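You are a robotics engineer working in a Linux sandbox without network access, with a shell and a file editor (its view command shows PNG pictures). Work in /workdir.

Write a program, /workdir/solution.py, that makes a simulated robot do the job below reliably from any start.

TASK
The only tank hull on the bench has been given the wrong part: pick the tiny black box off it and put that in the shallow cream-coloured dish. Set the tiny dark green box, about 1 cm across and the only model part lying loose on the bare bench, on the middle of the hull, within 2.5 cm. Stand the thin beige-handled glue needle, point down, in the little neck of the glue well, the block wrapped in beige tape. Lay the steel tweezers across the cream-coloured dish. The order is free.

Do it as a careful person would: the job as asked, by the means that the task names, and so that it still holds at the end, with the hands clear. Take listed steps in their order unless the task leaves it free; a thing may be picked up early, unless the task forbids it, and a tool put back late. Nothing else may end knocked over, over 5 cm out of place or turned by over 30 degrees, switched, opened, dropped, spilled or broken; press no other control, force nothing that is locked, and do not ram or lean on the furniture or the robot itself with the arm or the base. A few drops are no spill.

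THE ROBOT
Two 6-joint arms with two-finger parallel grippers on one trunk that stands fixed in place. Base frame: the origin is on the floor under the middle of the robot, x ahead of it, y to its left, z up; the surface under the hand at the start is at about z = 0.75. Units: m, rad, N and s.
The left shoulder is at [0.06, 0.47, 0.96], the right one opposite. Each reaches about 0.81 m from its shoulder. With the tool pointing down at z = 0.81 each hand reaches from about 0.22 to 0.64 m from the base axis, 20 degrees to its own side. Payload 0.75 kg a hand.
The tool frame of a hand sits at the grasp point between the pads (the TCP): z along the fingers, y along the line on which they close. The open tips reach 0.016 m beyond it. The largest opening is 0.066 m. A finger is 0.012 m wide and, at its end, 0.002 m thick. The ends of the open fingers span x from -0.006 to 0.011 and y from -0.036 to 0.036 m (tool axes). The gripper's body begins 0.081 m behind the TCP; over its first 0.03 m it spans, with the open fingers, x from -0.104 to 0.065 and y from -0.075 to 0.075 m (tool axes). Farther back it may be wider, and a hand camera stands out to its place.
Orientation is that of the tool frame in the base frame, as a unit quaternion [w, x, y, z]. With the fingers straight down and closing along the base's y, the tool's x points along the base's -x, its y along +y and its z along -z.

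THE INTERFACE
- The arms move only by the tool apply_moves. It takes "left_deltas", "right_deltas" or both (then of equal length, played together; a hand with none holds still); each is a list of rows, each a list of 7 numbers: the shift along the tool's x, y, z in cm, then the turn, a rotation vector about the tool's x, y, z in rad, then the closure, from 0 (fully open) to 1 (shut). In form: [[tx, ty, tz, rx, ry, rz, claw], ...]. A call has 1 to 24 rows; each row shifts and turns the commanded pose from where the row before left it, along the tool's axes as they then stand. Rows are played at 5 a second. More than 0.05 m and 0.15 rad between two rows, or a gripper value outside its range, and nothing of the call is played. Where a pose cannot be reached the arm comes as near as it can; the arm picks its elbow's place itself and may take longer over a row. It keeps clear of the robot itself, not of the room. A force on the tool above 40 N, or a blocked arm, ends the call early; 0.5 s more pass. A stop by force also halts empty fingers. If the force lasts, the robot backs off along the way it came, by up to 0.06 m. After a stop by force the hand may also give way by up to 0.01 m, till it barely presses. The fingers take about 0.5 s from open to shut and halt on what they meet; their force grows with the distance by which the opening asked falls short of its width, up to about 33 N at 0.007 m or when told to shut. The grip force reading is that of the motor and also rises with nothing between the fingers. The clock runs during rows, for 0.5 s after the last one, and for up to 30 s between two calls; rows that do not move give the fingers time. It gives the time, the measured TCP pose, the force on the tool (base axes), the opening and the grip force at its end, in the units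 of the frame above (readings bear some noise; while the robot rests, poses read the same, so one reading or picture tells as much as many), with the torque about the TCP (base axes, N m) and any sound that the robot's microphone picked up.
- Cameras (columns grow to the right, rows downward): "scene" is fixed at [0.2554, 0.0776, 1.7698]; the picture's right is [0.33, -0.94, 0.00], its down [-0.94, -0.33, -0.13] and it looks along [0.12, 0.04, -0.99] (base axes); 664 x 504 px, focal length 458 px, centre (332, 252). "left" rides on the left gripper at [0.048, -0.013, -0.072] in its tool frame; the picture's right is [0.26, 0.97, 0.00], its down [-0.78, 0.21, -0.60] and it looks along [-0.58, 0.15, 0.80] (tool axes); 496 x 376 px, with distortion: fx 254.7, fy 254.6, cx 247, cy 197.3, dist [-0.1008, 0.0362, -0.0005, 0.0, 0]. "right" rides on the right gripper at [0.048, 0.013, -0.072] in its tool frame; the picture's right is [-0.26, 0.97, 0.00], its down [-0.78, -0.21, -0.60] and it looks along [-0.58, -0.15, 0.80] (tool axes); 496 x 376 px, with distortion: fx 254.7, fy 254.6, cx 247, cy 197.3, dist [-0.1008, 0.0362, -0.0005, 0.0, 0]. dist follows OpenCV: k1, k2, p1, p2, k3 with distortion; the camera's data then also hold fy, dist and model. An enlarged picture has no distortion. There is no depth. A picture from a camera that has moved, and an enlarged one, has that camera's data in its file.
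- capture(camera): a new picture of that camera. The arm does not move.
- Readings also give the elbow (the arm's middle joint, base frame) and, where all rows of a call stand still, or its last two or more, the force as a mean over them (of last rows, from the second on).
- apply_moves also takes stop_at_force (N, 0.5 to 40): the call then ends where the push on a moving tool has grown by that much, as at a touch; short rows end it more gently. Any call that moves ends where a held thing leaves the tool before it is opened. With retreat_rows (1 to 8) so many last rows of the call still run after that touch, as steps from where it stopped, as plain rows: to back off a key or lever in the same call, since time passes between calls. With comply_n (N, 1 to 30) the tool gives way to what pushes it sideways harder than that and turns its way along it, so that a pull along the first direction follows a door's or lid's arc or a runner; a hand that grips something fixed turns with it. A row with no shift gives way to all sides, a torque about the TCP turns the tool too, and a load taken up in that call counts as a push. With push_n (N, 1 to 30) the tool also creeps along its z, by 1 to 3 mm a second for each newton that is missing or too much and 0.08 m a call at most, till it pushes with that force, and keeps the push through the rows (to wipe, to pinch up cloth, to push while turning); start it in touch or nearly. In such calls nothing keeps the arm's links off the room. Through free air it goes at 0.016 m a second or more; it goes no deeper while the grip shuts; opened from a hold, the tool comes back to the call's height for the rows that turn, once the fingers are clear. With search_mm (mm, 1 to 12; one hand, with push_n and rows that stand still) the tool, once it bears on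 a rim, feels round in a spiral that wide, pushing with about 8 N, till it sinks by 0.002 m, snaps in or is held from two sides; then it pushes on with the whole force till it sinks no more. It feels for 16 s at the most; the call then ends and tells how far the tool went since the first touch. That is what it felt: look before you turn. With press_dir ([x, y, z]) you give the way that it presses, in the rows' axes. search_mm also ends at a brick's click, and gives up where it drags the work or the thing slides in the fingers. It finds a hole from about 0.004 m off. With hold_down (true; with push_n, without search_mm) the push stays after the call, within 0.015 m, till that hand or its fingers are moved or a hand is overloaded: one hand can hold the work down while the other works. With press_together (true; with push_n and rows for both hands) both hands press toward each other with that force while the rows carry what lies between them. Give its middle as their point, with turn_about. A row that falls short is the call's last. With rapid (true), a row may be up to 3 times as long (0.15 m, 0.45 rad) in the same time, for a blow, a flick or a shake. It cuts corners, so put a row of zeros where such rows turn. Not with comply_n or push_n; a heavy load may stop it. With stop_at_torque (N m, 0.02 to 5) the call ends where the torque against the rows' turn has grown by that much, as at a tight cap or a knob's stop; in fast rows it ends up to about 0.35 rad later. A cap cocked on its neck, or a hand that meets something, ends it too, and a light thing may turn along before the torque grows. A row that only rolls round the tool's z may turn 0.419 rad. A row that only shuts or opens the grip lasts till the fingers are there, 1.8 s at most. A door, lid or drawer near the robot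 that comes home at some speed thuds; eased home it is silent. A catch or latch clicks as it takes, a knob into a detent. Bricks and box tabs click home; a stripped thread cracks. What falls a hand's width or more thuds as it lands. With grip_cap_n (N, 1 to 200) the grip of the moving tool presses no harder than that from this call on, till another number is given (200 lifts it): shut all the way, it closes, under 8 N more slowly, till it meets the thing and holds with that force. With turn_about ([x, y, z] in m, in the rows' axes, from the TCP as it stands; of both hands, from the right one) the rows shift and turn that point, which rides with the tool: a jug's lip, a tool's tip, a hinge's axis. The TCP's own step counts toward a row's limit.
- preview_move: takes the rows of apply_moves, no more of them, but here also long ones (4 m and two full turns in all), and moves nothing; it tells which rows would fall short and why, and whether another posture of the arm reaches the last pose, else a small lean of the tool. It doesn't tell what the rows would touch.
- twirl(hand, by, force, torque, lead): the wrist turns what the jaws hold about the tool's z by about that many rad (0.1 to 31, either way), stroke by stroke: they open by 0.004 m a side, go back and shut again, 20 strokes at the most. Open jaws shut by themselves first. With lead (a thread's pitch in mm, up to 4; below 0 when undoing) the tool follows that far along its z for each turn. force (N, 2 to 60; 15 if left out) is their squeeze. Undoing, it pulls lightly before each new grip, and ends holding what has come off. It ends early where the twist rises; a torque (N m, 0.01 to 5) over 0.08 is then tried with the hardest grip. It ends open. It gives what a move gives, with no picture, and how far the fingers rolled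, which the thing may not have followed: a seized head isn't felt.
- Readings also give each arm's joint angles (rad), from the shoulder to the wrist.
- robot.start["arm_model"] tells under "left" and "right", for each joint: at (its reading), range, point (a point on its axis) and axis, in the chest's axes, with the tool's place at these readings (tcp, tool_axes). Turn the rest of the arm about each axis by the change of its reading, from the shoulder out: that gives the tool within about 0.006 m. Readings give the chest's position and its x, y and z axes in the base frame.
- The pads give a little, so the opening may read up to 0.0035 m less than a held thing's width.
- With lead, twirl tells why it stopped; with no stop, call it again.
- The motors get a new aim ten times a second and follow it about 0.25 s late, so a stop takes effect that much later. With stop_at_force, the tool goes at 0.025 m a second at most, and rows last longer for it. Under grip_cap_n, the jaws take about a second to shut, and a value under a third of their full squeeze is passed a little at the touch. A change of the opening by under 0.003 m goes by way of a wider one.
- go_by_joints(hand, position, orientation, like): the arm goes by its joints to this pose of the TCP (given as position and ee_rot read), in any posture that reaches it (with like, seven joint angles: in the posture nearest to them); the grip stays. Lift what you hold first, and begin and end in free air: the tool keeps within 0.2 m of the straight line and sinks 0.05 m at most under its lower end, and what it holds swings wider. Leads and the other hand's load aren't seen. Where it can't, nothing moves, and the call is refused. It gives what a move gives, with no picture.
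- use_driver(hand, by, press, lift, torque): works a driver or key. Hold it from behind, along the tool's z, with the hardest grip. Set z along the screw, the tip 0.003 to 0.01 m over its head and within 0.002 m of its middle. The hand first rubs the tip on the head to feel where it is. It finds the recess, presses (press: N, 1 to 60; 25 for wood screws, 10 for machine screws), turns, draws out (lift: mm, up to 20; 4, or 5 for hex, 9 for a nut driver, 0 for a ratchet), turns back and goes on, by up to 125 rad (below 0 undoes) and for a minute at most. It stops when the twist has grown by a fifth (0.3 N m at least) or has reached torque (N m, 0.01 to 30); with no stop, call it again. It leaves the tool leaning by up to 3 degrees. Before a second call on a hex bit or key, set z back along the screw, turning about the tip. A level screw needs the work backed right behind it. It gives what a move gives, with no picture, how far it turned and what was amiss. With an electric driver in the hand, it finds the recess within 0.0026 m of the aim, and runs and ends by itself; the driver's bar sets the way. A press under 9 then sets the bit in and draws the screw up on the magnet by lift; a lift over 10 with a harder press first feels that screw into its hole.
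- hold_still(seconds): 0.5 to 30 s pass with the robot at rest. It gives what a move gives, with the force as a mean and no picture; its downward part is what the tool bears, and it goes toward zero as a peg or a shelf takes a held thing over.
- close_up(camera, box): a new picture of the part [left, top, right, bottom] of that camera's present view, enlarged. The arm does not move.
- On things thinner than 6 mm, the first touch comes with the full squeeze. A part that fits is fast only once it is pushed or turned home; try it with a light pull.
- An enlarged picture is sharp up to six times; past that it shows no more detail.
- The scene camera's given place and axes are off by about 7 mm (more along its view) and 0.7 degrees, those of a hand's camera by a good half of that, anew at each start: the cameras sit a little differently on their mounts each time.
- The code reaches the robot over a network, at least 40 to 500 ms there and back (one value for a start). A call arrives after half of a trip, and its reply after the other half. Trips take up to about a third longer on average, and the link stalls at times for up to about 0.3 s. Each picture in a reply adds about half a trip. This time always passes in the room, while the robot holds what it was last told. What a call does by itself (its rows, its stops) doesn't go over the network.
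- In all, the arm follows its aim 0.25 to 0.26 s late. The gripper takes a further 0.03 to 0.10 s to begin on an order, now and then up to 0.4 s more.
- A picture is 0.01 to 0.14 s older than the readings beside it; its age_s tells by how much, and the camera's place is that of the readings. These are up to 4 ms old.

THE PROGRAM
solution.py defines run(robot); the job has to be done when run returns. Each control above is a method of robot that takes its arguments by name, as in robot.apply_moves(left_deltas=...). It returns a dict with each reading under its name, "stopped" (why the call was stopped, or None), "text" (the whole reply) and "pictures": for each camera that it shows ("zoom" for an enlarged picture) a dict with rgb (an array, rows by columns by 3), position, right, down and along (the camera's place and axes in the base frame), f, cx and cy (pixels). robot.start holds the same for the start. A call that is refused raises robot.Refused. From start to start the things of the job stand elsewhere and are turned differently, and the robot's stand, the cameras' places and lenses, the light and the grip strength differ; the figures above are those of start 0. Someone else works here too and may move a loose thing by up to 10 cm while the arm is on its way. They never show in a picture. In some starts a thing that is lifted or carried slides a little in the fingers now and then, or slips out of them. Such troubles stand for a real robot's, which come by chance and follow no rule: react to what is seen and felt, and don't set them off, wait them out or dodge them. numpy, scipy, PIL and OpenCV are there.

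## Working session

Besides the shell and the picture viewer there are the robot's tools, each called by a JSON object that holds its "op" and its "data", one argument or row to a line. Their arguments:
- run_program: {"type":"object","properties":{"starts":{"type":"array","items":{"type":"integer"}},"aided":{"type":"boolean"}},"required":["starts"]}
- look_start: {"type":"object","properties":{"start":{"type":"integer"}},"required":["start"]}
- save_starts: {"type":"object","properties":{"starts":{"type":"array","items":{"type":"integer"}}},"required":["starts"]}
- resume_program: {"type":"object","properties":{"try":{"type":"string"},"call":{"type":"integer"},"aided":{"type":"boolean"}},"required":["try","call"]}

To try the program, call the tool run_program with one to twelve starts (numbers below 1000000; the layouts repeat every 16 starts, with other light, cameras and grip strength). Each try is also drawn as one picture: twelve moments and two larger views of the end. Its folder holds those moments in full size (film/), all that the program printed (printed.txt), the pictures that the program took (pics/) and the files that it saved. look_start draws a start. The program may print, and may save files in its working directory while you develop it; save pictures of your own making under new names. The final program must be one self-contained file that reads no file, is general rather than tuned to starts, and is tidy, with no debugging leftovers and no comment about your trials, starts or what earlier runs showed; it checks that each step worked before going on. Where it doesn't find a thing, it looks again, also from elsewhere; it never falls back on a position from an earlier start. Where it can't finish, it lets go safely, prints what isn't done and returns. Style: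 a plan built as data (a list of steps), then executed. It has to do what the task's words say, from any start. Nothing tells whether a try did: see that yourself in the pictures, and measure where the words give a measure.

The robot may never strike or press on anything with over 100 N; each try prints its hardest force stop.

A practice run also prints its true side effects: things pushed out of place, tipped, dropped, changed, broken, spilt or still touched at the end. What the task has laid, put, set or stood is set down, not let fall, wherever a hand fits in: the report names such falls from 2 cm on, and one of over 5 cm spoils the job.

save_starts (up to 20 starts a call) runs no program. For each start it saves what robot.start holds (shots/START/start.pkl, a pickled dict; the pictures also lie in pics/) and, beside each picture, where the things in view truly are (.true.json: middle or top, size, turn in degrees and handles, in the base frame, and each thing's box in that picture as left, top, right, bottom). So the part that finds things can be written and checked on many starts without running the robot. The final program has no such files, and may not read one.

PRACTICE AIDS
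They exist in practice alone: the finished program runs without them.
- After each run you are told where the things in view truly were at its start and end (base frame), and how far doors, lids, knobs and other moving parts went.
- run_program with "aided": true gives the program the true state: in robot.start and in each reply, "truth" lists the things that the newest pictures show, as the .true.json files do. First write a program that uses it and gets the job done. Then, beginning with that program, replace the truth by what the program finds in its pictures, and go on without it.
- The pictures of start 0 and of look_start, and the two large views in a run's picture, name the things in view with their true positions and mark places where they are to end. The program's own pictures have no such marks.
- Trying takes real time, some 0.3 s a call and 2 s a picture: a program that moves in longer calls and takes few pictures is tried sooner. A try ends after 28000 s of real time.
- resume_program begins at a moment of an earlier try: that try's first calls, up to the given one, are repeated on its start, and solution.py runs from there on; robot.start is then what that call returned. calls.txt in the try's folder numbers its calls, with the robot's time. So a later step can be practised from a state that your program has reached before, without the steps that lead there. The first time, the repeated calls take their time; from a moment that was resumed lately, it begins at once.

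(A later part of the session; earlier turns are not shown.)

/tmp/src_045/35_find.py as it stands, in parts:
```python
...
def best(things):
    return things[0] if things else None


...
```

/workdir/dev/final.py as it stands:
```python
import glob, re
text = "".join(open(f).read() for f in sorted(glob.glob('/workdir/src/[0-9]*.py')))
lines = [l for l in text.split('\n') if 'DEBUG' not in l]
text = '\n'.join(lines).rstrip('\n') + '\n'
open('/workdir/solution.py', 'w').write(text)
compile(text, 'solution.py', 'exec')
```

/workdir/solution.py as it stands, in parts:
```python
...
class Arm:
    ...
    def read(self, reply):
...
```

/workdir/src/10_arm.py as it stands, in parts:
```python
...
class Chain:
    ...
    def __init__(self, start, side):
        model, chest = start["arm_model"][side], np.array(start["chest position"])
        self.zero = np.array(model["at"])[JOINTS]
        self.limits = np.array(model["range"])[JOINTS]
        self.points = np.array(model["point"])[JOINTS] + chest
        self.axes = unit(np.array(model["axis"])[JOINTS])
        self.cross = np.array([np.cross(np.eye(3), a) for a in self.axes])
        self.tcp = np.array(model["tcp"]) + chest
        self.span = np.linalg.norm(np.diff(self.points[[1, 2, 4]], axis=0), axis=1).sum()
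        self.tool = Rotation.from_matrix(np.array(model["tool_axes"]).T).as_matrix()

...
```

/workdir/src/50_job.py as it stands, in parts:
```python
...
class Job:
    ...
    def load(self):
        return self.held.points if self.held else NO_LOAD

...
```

```bash
cd /workdir; grep -E "^==|see tweezers|slide|Trouble|  gap|touch|STOP" runs/053_start13/full.txt | cut -c1-150 | head -50; cat > /tmp/crop2.py <<'E'
import sys,glob,json,numpy as np,cv2
tiles=[]
for a in sys.argv[1:]:
    r,x,y=a.split(':');best=None
    for f in sorted(glob.glob(f'/workdir/runs/{r}/pics/*_zoom.json'))[-9:]:
        d=json.load(open(f));im=cv2.imread(f[:-4]+'png');v=np.array([float(x),float(y),.765])-d['position']
        z=v@d['along'];u,w=d['cx']+d['f']*(v@d['right'])/z,d['cy']+d['f']*(v@d['down'])/z
        m=min(u,w,im.shape[1]-u,im.shape[0]-w)
        if best is None or m>best[0]:best=(m,im,u,w,d['f']/z)
    m,im,u,w,s=best;h=int(.09*s);t=cv2.getRectSubPix(im,(2*h,2*h),(u,w));t=cv2.resize(t,(360,360),interpolation=cv2.INTER_CUBIC);cv2.putText(t,r,(5,20),0,.6,(0,0,255),2);tiles.append(t)
while len(tiles)%4 and len(tiles)>4:tiles.append(0*tiles[0])
cv2.imwrite('/workdir/v/dishes.png',np.vstack([np.hstack(tiles[i:i+4]) for i in range(0,len(tiles),4)]))
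E
python3 /tmp/crop2.py 053_start13:.477:.382 052_start13:.476:.382 052_start9:.475:.366
```

```text
  see tweezers ([0.699, 0.0486, 0.753], 340, 0.97, False)
== tweezers 1 491.1
  slide [-0.044  0.09   0.   ]
  touch [3.8, 3.0, 3.0, 3.4, 2.6, 2.2, 0.3, 0.4, 0.3] 0.2 [ 3.5 -2.1] [9.0, -5.9, 5.2]
  touch [7.7, 6.2, 5.2, 4.4, 2.4, 2.4, 0.3, 0.4, 0.3] 0.3 [ 1.6 -2.3] [-20.5, 12.6, 9.0]
Trouble: the tweezers lay awkwardly; now for a new grip
  see tweezers ([0.6964, 0.0443, 0.753], 147, 0.94, False)
== tweezers 2 592.0
  slide [-0.039  0.081  0.   ]
  touch [1.1, 1.0, 0.3, 0.3, 0.2] 0.1 [ 1.5 -2.4] [3.5, -2.7, 6.0]
  gap 0.0147 0.1 [ 0.  -0.7  6.1] [1.2 0.  0.3]
  gap 0.0085 20.0 [ 0.7 -0.9  5.4] [-0.1  0.3 -1. ]
  gap 0.0085 19.5 [ 0.6 -0.7  4.3] [0. 0. 0.]
  STOP ['t: 663.2', 'left_position: [0.6132, 0.1586, 0.7736]', 'left_ee_rot: [0.302, 0.223, 0.908, -0.183]', 'left_force: [-3.5, 0.6, -0.5]', 'left_me
Trouble: the left arm was stopped: stopped in row 19 (left hand): the held thing left the tool; the commanded pose is now the measured one
  see tweezers ([0.6596, 0.1158, 0.753], 147, 0.95, False)
== tweezers 3 674.7
  see tweezers ([0.658, 0.1168, 0.753], 147, 0.94, False)
  touch [0.0, -0.1] -0.1 [2.1 2.6] [-17.4, 11.2, 7.2]
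  gap 0.0158 0.1 [-0.3  0.2  2.7] [ 0.2 -0.2  0.1]
  gap 0.0081 20.7 [-0.1  0.   2.8] [ 1.1 -0.7  0.6]
  gap 0.0081 20.7 [ 1.  -0.8  3.2] [ 0.1 -0.1 -0. ]
  gap 0.0081 11.3
  touch [0.5, 0.2] 0.2 [ 0.7 -0.6] [0.7, 2.5, 9.5]
  see tweezers ([0.4714, 0.3914, 0.766], 124, 0.84, np.True_)
== needle 1 767.8
  touch [1.4, 1.4, 1.3, 1.3] 1.3 [0.2 0.1] [-1.2, 2.9, 11.2]
  gap 0.0098 1.0 [ 0.6 -0.7  3.4] [-0.  -0.1  0. ]
  gap 0.0064 1.7 [ 0.5 -0.8  3.4] [ 0.7 -0.3 -0.1]
  gap 0.0029 13.9 [ 1.2 -1.1  3.3] [ 0.1 -0.3  0. ]
  gap 0.0029 14.4
  see tweezers ([0.4718, 0.3913, 0.766], 124, 0.84, np.True_)
Trouble? no; placed [True, True, np.True_, np.True_]
```

View /workdir/v/dishes.png

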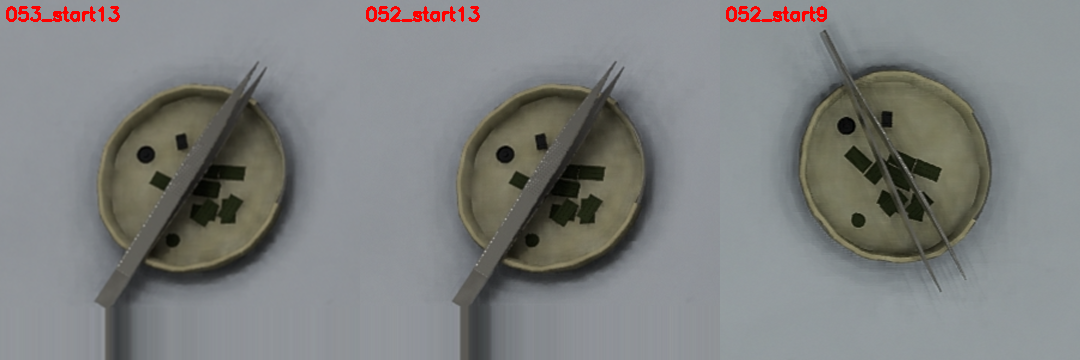

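```bash
cd /workdir && export OMP_NUM_THREADS=1 && python3 dev/final.py && python3 dev/lint.py; awk 'length>120' solution.py; grep -n -i -E "DEBUG|STATE\b|pickle|open\(|truth|imwrite|\.save" solution.py; wc -l solution.py; python3 -c "import ast;ast.parse(open('solution.py').read())"; ls runs | tail -5
```

```text
unused top ['run']
Trouble unused methods []
Chain unused methods []
Arm unused methods []
Camera unused methods []
Grid unused methods []
Sheet unused methods []
Job unused methods []
attrs never read set()
locate_dish unused {'job'}
locate_well unused {'job'}
lay_tweezers unused {'name'}
undefined top box
undefined top spot
1844 solution.py
052_start5
052_start7
052_start8
052_start9
053_start13
```

```bash
cd /workdir && sed -n 1,480p solution.py
```

```text
"""Model bench job: swap the box on the tank hull, stow the tweezers and the glue needle.

The scene camera maps the bench. The left hand's camera is registered against that map to find
how the arm's readings differ from its true pose. Each step of PLAN then looks, acts and checks.
Units are metres and radians, in the base frame.
"""
import collections
import contextlib
import copy
import itertools
from types import SimpleNamespace as Thing

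import cv2
import numpy as np
from scipy.spatial.transform import Rotation

BENCH = 0.75
UP = np.array([0.0, 0.0, 1.0])


class Trouble(Exception):
    """A step did not go as planned and has to be looked at again."""


# ---------------------------------------------------------------- geometry

def turn(vector):
    return Rotation.from_rotvec(vector).as_matrix()


def turn_vector(matrix):
    return Rotation.from_matrix(matrix).as_rotvec()


def unit(v):
    v = np.asarray(v, float)
    return v / np.linalg.norm(v, axis=-1, keepdims=True)


def heading(angle):
    return np.array([np.cos(angle), np.sin(angle), 0.0])


def bearing(v):
    return np.arctan2(v[1], v[0])


def at_height(point, z):
    return np.array([point[0], point[1], z])


def apart(a, b):
    """Distance of two points as seen from above."""
    return float(np.hypot(a[0] - b[0], a[1] - b[1]))


def tool_axes(facing, pitch=0.0, roll=0.0):
    """Fingers down, the camera looking toward `facing`; pitch swings the fingertips that way."""
    return turn(UP * facing) @ turn([roll, 0, 0]) @ turn([0, -pitch, 0]) @ np.diag([-1.0, 1.0, -1.0])


# ---------------------------------------------------------------- the arm

JOINTS = [0, 1, 3, 4, 5, 6]
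TIP = np.array([0.004, 0.0, 0.016])
FULL_GAP = 0.066
STRAIGHT = 0.15
NEGLIGIBLE = np.array([0.0008, 0.001, 0.001, 0.002, 0.002, 0.005])


class Chain:
    """Kinematics of one arm, as its motors read it."""

    def __init__(self, start, side):
        model, chest = start["arm_model"][side], np.array(start["chest position"])
        self.zero = np.array(model["at"])[JOINTS]
        self.limits = np.array(model["range"])[JOINTS]
        self.points = np.array(model["point"])[JOINTS] + chest
        self.axes = unit(np.array(model["axis"])[JOINTS])
        self.cross = np.array([np.cross(np.eye(3), a) for a in self.axes])
        self.tcp = np.array(model["tcp"]) + chest
        self.span = np.linalg.norm(np.diff(self.points[[1, 2, 4]], axis=0), axis=1).sum()
        self.tool = Rotation.from_matrix(np.array(model["tool_axes"]).T).as_matrix()

    def links(self, q):
        """TCP, tool axes, and a point and the direction of each joint's axis."""
        R, t, points, axes = np.eye(3), np.zeros(3), [], []
        for axis, K, point, angle in zip(self.axes, self.cross, self.points, q - self.zero):
            axes.append(R @ axis)
            points.append(R @ point + t)
            step = np.eye(3) + np.sin(angle) * K + (1 - np.cos(angle)) * K @ K
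            t = t + R @ (point - step @ point)
            R = R @ step
        return R @ self.tcp + t, R @ self.tool, np.array(points), np.array(axes)

    def pose(self, q):
        return self.links(q)[:2]

    def solve(self, p, R, q, pose=None):
        """Joint angles near q that give this pose, or None."""
        q = np.array(q, float)
        for _ in range(40):
            here, axes_now, points, axes = self.links(q)
            if pose:
                here, axes_now = pose(q)
            miss = np.r_[p - here, turn_vector(R @ axes_now.T)]
            if abs(miss).max() < 2e-5:
                return q
            J = np.vstack([np.cross(axes, here - points).T, axes.T])
            step = np.linalg.solve(J.T @ J + 1e-6 * np.eye(6), J.T @ miss)
            q += step * min(1.0, 0.4 / abs(step).max())
        return None


class Arm:
    """Moves the fingertips of one arm to true poses, in spite of joint friction and reading errors."""

    def __init__(self, robot, side):
        self.robot, self.side = robot, side
        self.chain = Chain(robot.start, side)
        self.errors = np.zeros(12)  # six joint offsets, then the shift and turn of the camera on its mount
        self.gap = FULL_GAP
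        self.wariness = 0.0
        # A joint moves only when its command leads it by more than `slack` either side of `bias`.
        self.bias = np.array([0.0, -0.011, 0.006, 0.0, -0.005, 0.0])
        self.slack = np.array([0.003, 0.017, 0.007, 0.003, 0.004, 0.003])
        self.doubt = np.array([np.diag([0.01, 0.4 * slack]) ** 2 for slack in self.slack])
        self.read(robot.start)
        self.command = self.q.copy()
        camera, (p, R) = Camera(robot.start["pictures"][side]), self.read_pose
        self.mount = R.T @ (camera.p - p), R.T @ camera.R

    def read(self, reply):
        self.reply = reply
        w, x, y, z = reply[self.side + "_ee_rot"]
        self.read_pose = np.array(reply[self.side + "_position"]), Rotation.from_quat([x, y, z, w]).as_matrix()
        coarse = np.array(reply[self.side + "_joint angles"])[JOINTS]
        fine = self.chain.solve(*self.read_pose, coarse)
        self.q = coarse if fine is None or abs(fine - coarse).max() > 0.02 else fine
        self.opening, self.squeeze = reply[self.side + "_finger_gap"], reply[self.side + "_grasp_force"]

    def true_pose(self, q=None):
        """Where the middle of the fingertips truly is, and the tool's axes."""
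        p, R = self.chain.pose((self.q if q is None else q) + self.errors[:6])
        return p + R @ TIP, R

    def true_camera(self, camera, errors=None):
        errors = self.errors if errors is None else errors
        p, R = self.chain.pose(camera.q + errors[:6])
        return camera.placed(p + R @ (self.mount[0] + errors[6:9]), R @ turn(errors[9:]) @ self.mount[1])

    def look(self, box=None):
        """A picture by the hand's camera, or a close-up of a part, with the fingers masked out."""
        if box is None:
            camera = Camera(self.robot.capture(camera=self.side)["pictures"][self.side])
        else:
            camera = Camera(self.robot.close_up(camera=self.side, box=box)["pictures"]["zoom"])
        R = camera.R @ self.mount[1].T
        q = self.chain.solve(camera.p - R @ self.mount[0], R, self.q)
        if box is None and q is not None and abs(q - self.q).max() < 0.02:
            self.q = q
        camera.q = self.q
        camera = self.true_camera(camera)
        p, R = self.true_pose()
        hidden = np.zeros(camera.rgb.shape[:2], np.uint8)
        for finger in finger_corners(self.opening, spare=0.001):
            pixels = camera.project(p + between(finger[:-4]) @ R.T)
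            cv2.fillConvexPoly(hidden, cv2.convexHull(np.clip(pixels, -3000, 3000).astype(np.int32)), 1)
        camera.usable = ~grow(hidden, 2)
        return camera

    def examine(self, point, radius):
        """A picture, and a close-up of what lies within that radius of a point."""
        whole = self.look()
        frame = np.array(whole.rgb.shape[1::-1])
        reach = 1.15 * radius * whole.focal[0] / ((point - whole.p) @ whole.R[:, 2])
        half = frame / 2 * np.clip(2 * reach / frame[1], 1 / 6, 0.7)
        middle = np.clip(whole.project(point), half, frame - half)
        return [whole, expose_like(self.look([int(v) for v in (*(middle - half), *(middle + half))]), whole)]

    def joints_for(self, p, R, near=None, margin=0.04):
        q = self.chain.solve(p, R, self.q if near is None else near, self.true_pose)
        if q is None or (q < self.chain.limits[:, 0] + margin).any() or (q > self.chain.limits[:, 1] - margin).any():
            return None
        return q

    def rows(self, start, goal):
        """Rows that lead from one joint command to another, each with the command it ends on."""
        (p0, R0), (p1, R1) = self.chain.pose(start), self.chain.pose(goal)
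        shift, swing = R0.T @ (p1 - p0), turn_vector(R0.T @ R1)
        if np.linalg.norm(shift) > 0.048 or np.linalg.norm(swing) > 0.145:
            return self.rows(start, (start + goal) / 2) + self.rows((start + goal) / 2, goal)
        return [([*map(float, 100 * shift), *map(float, swing), float(np.clip(1 - self.gap / FULL_GAP, 0, 1))], goal)]

    def by_rows(self, commands, **options):
        steps = [step for pair in zip([self.command, *commands], commands) for step in self.rows(*pair)]
        for first in range(0, len(steps), 24):
            rows, reached = zip(*steps[first:first + 24])
            self.read(self.robot.apply_moves(**{self.side + "_deltas": list(rows)}, **options))
            self.command = reached[-1]
            self.check_played()

    def by_joints(self, command):
        p, R = self.chain.pose(command)
        self.read(self.robot.go_by_joints(hand=self.side, position=p.tolist(), like=np.insert(command, 2, 0.0).tolist(),
                                          orientation=np.roll(Rotation.from_matrix(R).as_quat(), 1).tolist()))
        self.command = command

    def own_body(self):
        """The blocks around the robot's plinth and this arm's post that the hand has to keep out of."""
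        shoulder, more = self.chain.points[1], self.wariness
        return [block((0, 0), more, 0.83 + more, half=(0.165, 0.6)), block(shoulder, 0.085 + more, shoulder[2] + more)]

    def check_played(self):
        """After a call that ended early, give the arm a known command again."""
        reason = self.reply["stopped"] or ("out of reach" in self.reply["text"] and "out of reach")
        if reason:
            self.wariness += 0.015 * ("robot's body" in self.reply["text"])
            self.command = self.q
            with contextlib.suppress(self.robot.Refused):
                self.by_joints(self.q + self.bias)
            self.doubt[:, 0, 0] += 0.005 ** 2
            raise Trouble(f"the {self.side} arm was stopped: {reason}")

    def play(self, commands):
        """Send joint commands. Rows cannot take the wrist through straight, so that stretch goes by the joints."""
        bends = np.array([command[4] for command in [self.command, *commands]])
        straight = np.minimum(bends[:-1] * np.sign(bends[1:]), abs(bends[1:])) < STRAIGHT
        for is_straight, stretch in itertools.groupby(zip(straight, commands), key=lambda pair: pair[0]):
            stretch = [command for _, command in stretch]
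            if is_straight:
                self.by_joints(stretch[-1])
                self.check_played()
            else:
                self.by_rows(stretch)

    def follow(self, path):
        """Take the joints through these angles, leading each by its friction."""
        start, commands = self.q, []
        last, lead, sense = start, self.command - start, np.zeros(6)
        for q in path:
            moving = abs(q - last) > NEGLIGIBLE
            sense = np.where(moving, np.sign(q - last), sense)
            new_lead = np.where(moving, self.bias + sense * self.slack, lead)
            if not commands and abs(new_lead - lead).max() > 0.006:
                commands.append(start + lead + 0.85 * (new_lead - lead))
            last, lead = np.where(moving, q, last), new_lead
            commands.append(last + lead)
        self.play(commands)
        return start, last, sense

    def learn(self, start, aim, sense):
        """One Kalman step for each joint's bias and slack, from how far it stopped short."""
        self.doubt[:, 0, 0] += (0.03 * min(abs(aim - start).max(), 0.6)) ** 2 + 0.001 ** 2
        effect = np.c_[abs(sense), sense]
        spread = np.einsum("jab,jb->ja", self.doubt, effect)
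        gain = spread / ((spread * effect).sum(1, keepdims=True) + 0.002 ** 2)
        stuck = abs(self.q - start) < 0.0005
        short = np.clip(aim - self.q + 0.002 * sense * stuck, -0.03, 0.03)
        self.bias += gain[:, 0] * short
        self.slack = np.clip(self.slack + gain[:, 1] * short, 0.001, 0.035)
        self.doubt -= gain[:, :, None] * spread[:, None, :]

    def line(self, p, R, stride, near=None, partly=False):
        """Joint angles along the straight line to this pose; None, or the first part, if that fails."""
        q = self.q if near is None else near
        p0, R0 = self.true_pose(q)
        swing = turn_vector(R @ R0.T)
        count = int(max(1, np.ceil(np.linalg.norm(p - p0) / stride), np.ceil(np.linalg.norm(swing) / 0.1)))
        path = []
        for part in np.arange(1, count + 1) / count:
            following = self.joints_for(p0 + part * (p - p0), turn(part * swing) @ R0, q, margin=0.02)
            if following is None or abs(following - q).max() > 0.6:
                return path if partly else None
            path.append(following)
            q = following
        return path

    def move(self, p, R, within=None, stride=0.02, touching=False):
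        """Go straight to a true pose; with `within`, correct until that near. Returns what is left to go."""
        for _ in range(6):
            path = self.line(p, R, stride)
            if path is None:
                raise Trouble(f"the {self.side} arm cannot reach {np.round(p, 3)}")
            outcome = self.follow(path + path[-1:] * 2)
            if not touching:
                self.learn(*outcome)
            left = p - self.true_pose()[0]
            if within is None or np.linalg.norm(left * (1, 1, 0.5)) < within:
                break
        return left

    def wrist(self, p, R):
        """Where the wrist lies from the shoulder at this pose, or None if that is plainly too near or too far."""
        wrist = p - 0.216 * R[:, 2] - self.chain.points[1]
        return wrist if 0.18 < np.linalg.norm(wrist) < self.chain.span + 0.01 else None

    def posture(self, p, R):
        """Joint angles for a true pose, with the elbow up and the wrist not flipped, or None."""
        chain, wrist = self.chain, self.wrist(p, R)
        if wrist is None:
            return None
        seed = np.array([bearing(wrist) * chain.axes[0, 2], 0.3, 1.8, 0.0, 1.0, 0.0])
        axes = chain.links(seed)[3]
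        forearm = unit(np.cross(axes[2], axes[3]))
        seed[4] = np.copysign(1.0, forearm @ R[:, 2] * (forearm @ chain.pose(seed)[1][:, 2]))
        now = chain.pose(seed)[1]
        seed[5] = bearing(now.T @ R[:, 0]) * np.sign(chain.links(seed)[3][5] @ now[:, 2])
        q = self.joints_for(p, R, seed)
        return q if q is not None and abs(q[4]) > 2 * STRAIGHT else None

    def sweep(self, goal, start=None):
        """Joint angles evenly from here to the goal, in strides that fit a row."""
        start = self.q if start is None else start
        poses = [self.chain.pose(q) for q in np.linspace(start, goal, 7)]
        pace = max(max(np.linalg.norm(b[0] - a[0]) / 0.035, np.linalg.norm(turn_vector(b[1] @ a[1].T)) / 0.11)
                   for a, b in zip(poses, poses[1:]))
        count = int(np.ceil(max(6 * pace, abs(goal - start).max() / 0.15, 1)))
        return list(np.linspace(start, goal, count + 1)[1:])

    def grip(self, gap, **options):
        """Ask for this opening and wait until the fingers are there or have halted."""
        self.gap = gap
        for _ in range(4):
            before = self.opening
            self.by_rows([self.command] * 3, **options)
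            if abs(self.opening - gap) < 0.001 or abs(self.opening - before) < 0.0003:
                break

    def height(self):
        return self.true_pose()[0][2]

    def push(self, shift):
        """Move the command on by this shift, whether or not the hand has followed it so far."""
        p, R = self.true_pose()
        q = self.joints_for(p + shift, R, margin=0.0)
        if q is None:
            raise Trouble(f"the {self.side} arm is at the end of its reach")
        self.by_rows([self.command + q - self.q] * 2)


# ---------------------------------------------------------------- the hand's shape, and room to move it

# Cross-sections of a finger in tool axes: z, thickness, and the span in x of its inner and its outer face.
FINGER = [(0.016, 0.002, (-0.001, 0.009), (-0.001, 0.009)), (0.006, 0.006, (-0.005, 0.011), (-0.003, 0.009)),
          (-0.035, 0.022, (-0.020, 0.020), (-0.012, 0.014)), (-0.055, 0.032, (-0.028, 0.025), (-0.016, 0.018)),
          (-0.078, 0.040, (-0.029, 0.031), (-0.029, 0.031))]
# Opposite corners of the rail, camera, motor, bracket and wrist, in tool axes.
BODY = [((-0.022, -0.078, -0.108), (0.033, 0.078, -0.078)), ((0.030, -0.036, -0.105), (0.066, 0.012, -0.068)),
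        ((-0.045, -0.035, -0.140), (0.030, 0.035, -0.088)), ((-0.115, -0.028, -0.150), (-0.045, 0.028, -0.098)),
        ((-0.040, -0.040, -0.250), (0.040, 0.040, -0.140))]


def finger_corners(gap, spare=0.0):
    """The corners of each finger's cross-sections, measured from the middle of the fingertips."""
    return [np.array([(x + grown, side * (gap / 2 + y), z + spare) for z, thickness, inner, outer in FINGER
                      for y, span in ((-spare, inner), (thickness + spare, outer))
                      for x, grown in zip(span, (-spare, spare))]) - TIP for side in (-1, 1)]


def between(corners):
    """Points along the edges that join successive cross-sections."""
    return np.linspace(corners[:-4], corners[4:], 5).reshape(-1, 3)


def finger_points(gap):
    corners = [between(finger).reshape(-1, 4, 3) for finger in finger_corners(gap)]
    return np.concatenate([np.linspace(c[:, :2], c[:, 2:], 4).reshape(-1, 3) for c in corners])


def box_points(low, high):
    steps = [np.linspace(a, b, int((b - a) / 0.02) + 2) for a, b in zip(low, high)]
    points = np.array(list(itertools.product(*steps)))
    return points[(np.isclose(points, low) | np.isclose(points, high)).any(1)] - TIP


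BODY_POINTS = np.concatenate([box_points(*box) for box in BODY])


def block(centre, radius, top, angle=0.0, half=(0.0, 0.0)):
    """An upright obstacle: all within `radius` of a rectangle with these half sides, up to the height `top`."""
    return Thing(centre=np.array(centre[:2]), radius=radius, top=top, axes=turn(angle * UP)[:2, :2], half=half)


def clearances(points, blocks):
    """The least distance from these points to each block; below zero inside it."""
    def outside(a, b):
        return np.where((a > 0) & (b > 0), np.hypot(a, b), np.maximum(a, b))

    sides = [outside(*(abs((points[:, :2] - b.centre) @ b.axes) - b.half).T) - b.radius for b in blocks]
    return np.array([outside(side, points[:, 2] - b.top).min() for side, b in zip(sides, blocks)])


def clearance(points, blocks):
    return clearances(points, blocks).min(initial=1.0)


LOW_THINGS, TALL_THINGS = block((0, 0), 9.0, BENCH + 0.018), block((0, 0), 9.0, BENCH + 0.14)
NO_LOAD = np.zeros((0, 3))


def outline(arm, load):
    """Points all over the hand and its load, measured from the middle of the fingertips."""
    return np.concatenate([BODY_POINTS, finger_points(max(arm.gap, arm.opening)), load])


def travel(arm, p, R, blocks, load=NO_LOAD, margin=0.015):
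    """Take the hand and its load to a pose by the lowest of a few routes that is clear."""
    shape = outline(arm, load)

    def room(q):
        here, axes = arm.true_pose(q)
        return clearances(here + shape @ axes.T, blocks + [LOW_THINGS])

    goal = arm.posture(p, R)
    if goal is None:
        raise Trouble(f"the {arm.side} arm cannot reach {np.round(p, 3)}")
    at_ends = np.minimum(room(arm.q), room(goal))
    wanted = np.minimum(margin, at_ends - 0.2 * abs(at_ends) - 0.001)
    ends = [(arm.true_pose(), arm.q), ((p, R), goal)]
    route, most = None, -1.0
    for level in [0.0, 0.785, 0.80, 0.82, 0.84, 0.86, 0.88, 0.90, 0.93, 0.96, 1.0, 1.05]:
        ramps = [[q] + (arm.line(at_height(at, level), axes, 0.02, q, partly=True) if level > at[2] else [])
                 for (at, axes), q in ends]
        across = arm.sweep(ramps[1][-1], ramps[0][-1])
        path = ramps[0][1:] + across + ramps[1][-2::-1]
        spare = min((room(q) - wanted).min() for q in path)
        if spare > most:
            route, most = path, spare
        if spare >= 0:
            break
    if most < -0.6 * margin:
        raise Trouble(f"there is no clear way to {np.round(p, 3)}")
    arm.learn(*arm.follow(route + [goal]))


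# ---------------------------------------------------------------- pictures

class Camera:
    """One picture and the place it was taken from."""

    def __init__(self, picture):
        self.rgb = np.asarray(picture["rgb"], np.uint8)
        self.p = np.array(picture["position"], float)
        self.R = Rotation.from_matrix(np.array([picture[k] for k in ("right", "down", "along")]).T).as_matrix()
        self.focal = np.array([picture["f"], picture.get("fy", picture["f"])], float)
        self.centre = np.array([picture["cx"], picture["cy"]], float) - 0.5
        self.lens = np.array(picture.get("dist", np.zeros(5)), float)
        self.usable = np.ones(self.rgb.shape[:2], bool)

    def placed(self, p, R):
        other = copy.copy(self)
        other.p, other.R = p, R
        return other

    def shifted(self, error):
        return self.placed(self.p + error[:3], turn(error[3:]) @ self.R)

    def project(self, points):
        local = (np.asarray(points, float) - self.p) @ self.R
        depth = np.maximum(local[..., 2], 1e-4)
        x, y = local[..., 0] / depth, local[..., 1] / depth
        if self.lens.any():
            k1, k2, p1, p2, k3 = self.lens
            r = np.minimum(x * x + y * y, 4.0)
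            gain = 1 + r * (k1 + r * (k2 + r * k3))
            x, y = x * gain + 2 * p1 * x * y + p2 * (r + 2 * x * x), y * gain + p1 * (r + 2 * y * y) + 2 * p2 * x * y
        return np.stack([x, y], -1) * self.focal + self.centre

    def ray(self, pixels):
        flat = (np.asarray(pixels, float) - self.centre) / self.focal
        if self.lens.any():
            flat = cv2.undistortPoints(flat.reshape(-1, 1, 2), np.eye(3), self.lens).reshape(flat.shape)
        return unit(np.concatenate([flat, np.ones(flat.shape[:-1] + (1,))], -1) @ self.R.T)

    def on_level(self, pixels, z):
        ray = self.ray(pixels)
        return self.p + ray * ((z - self.p[2]) / ray[..., 2])[..., None]
```

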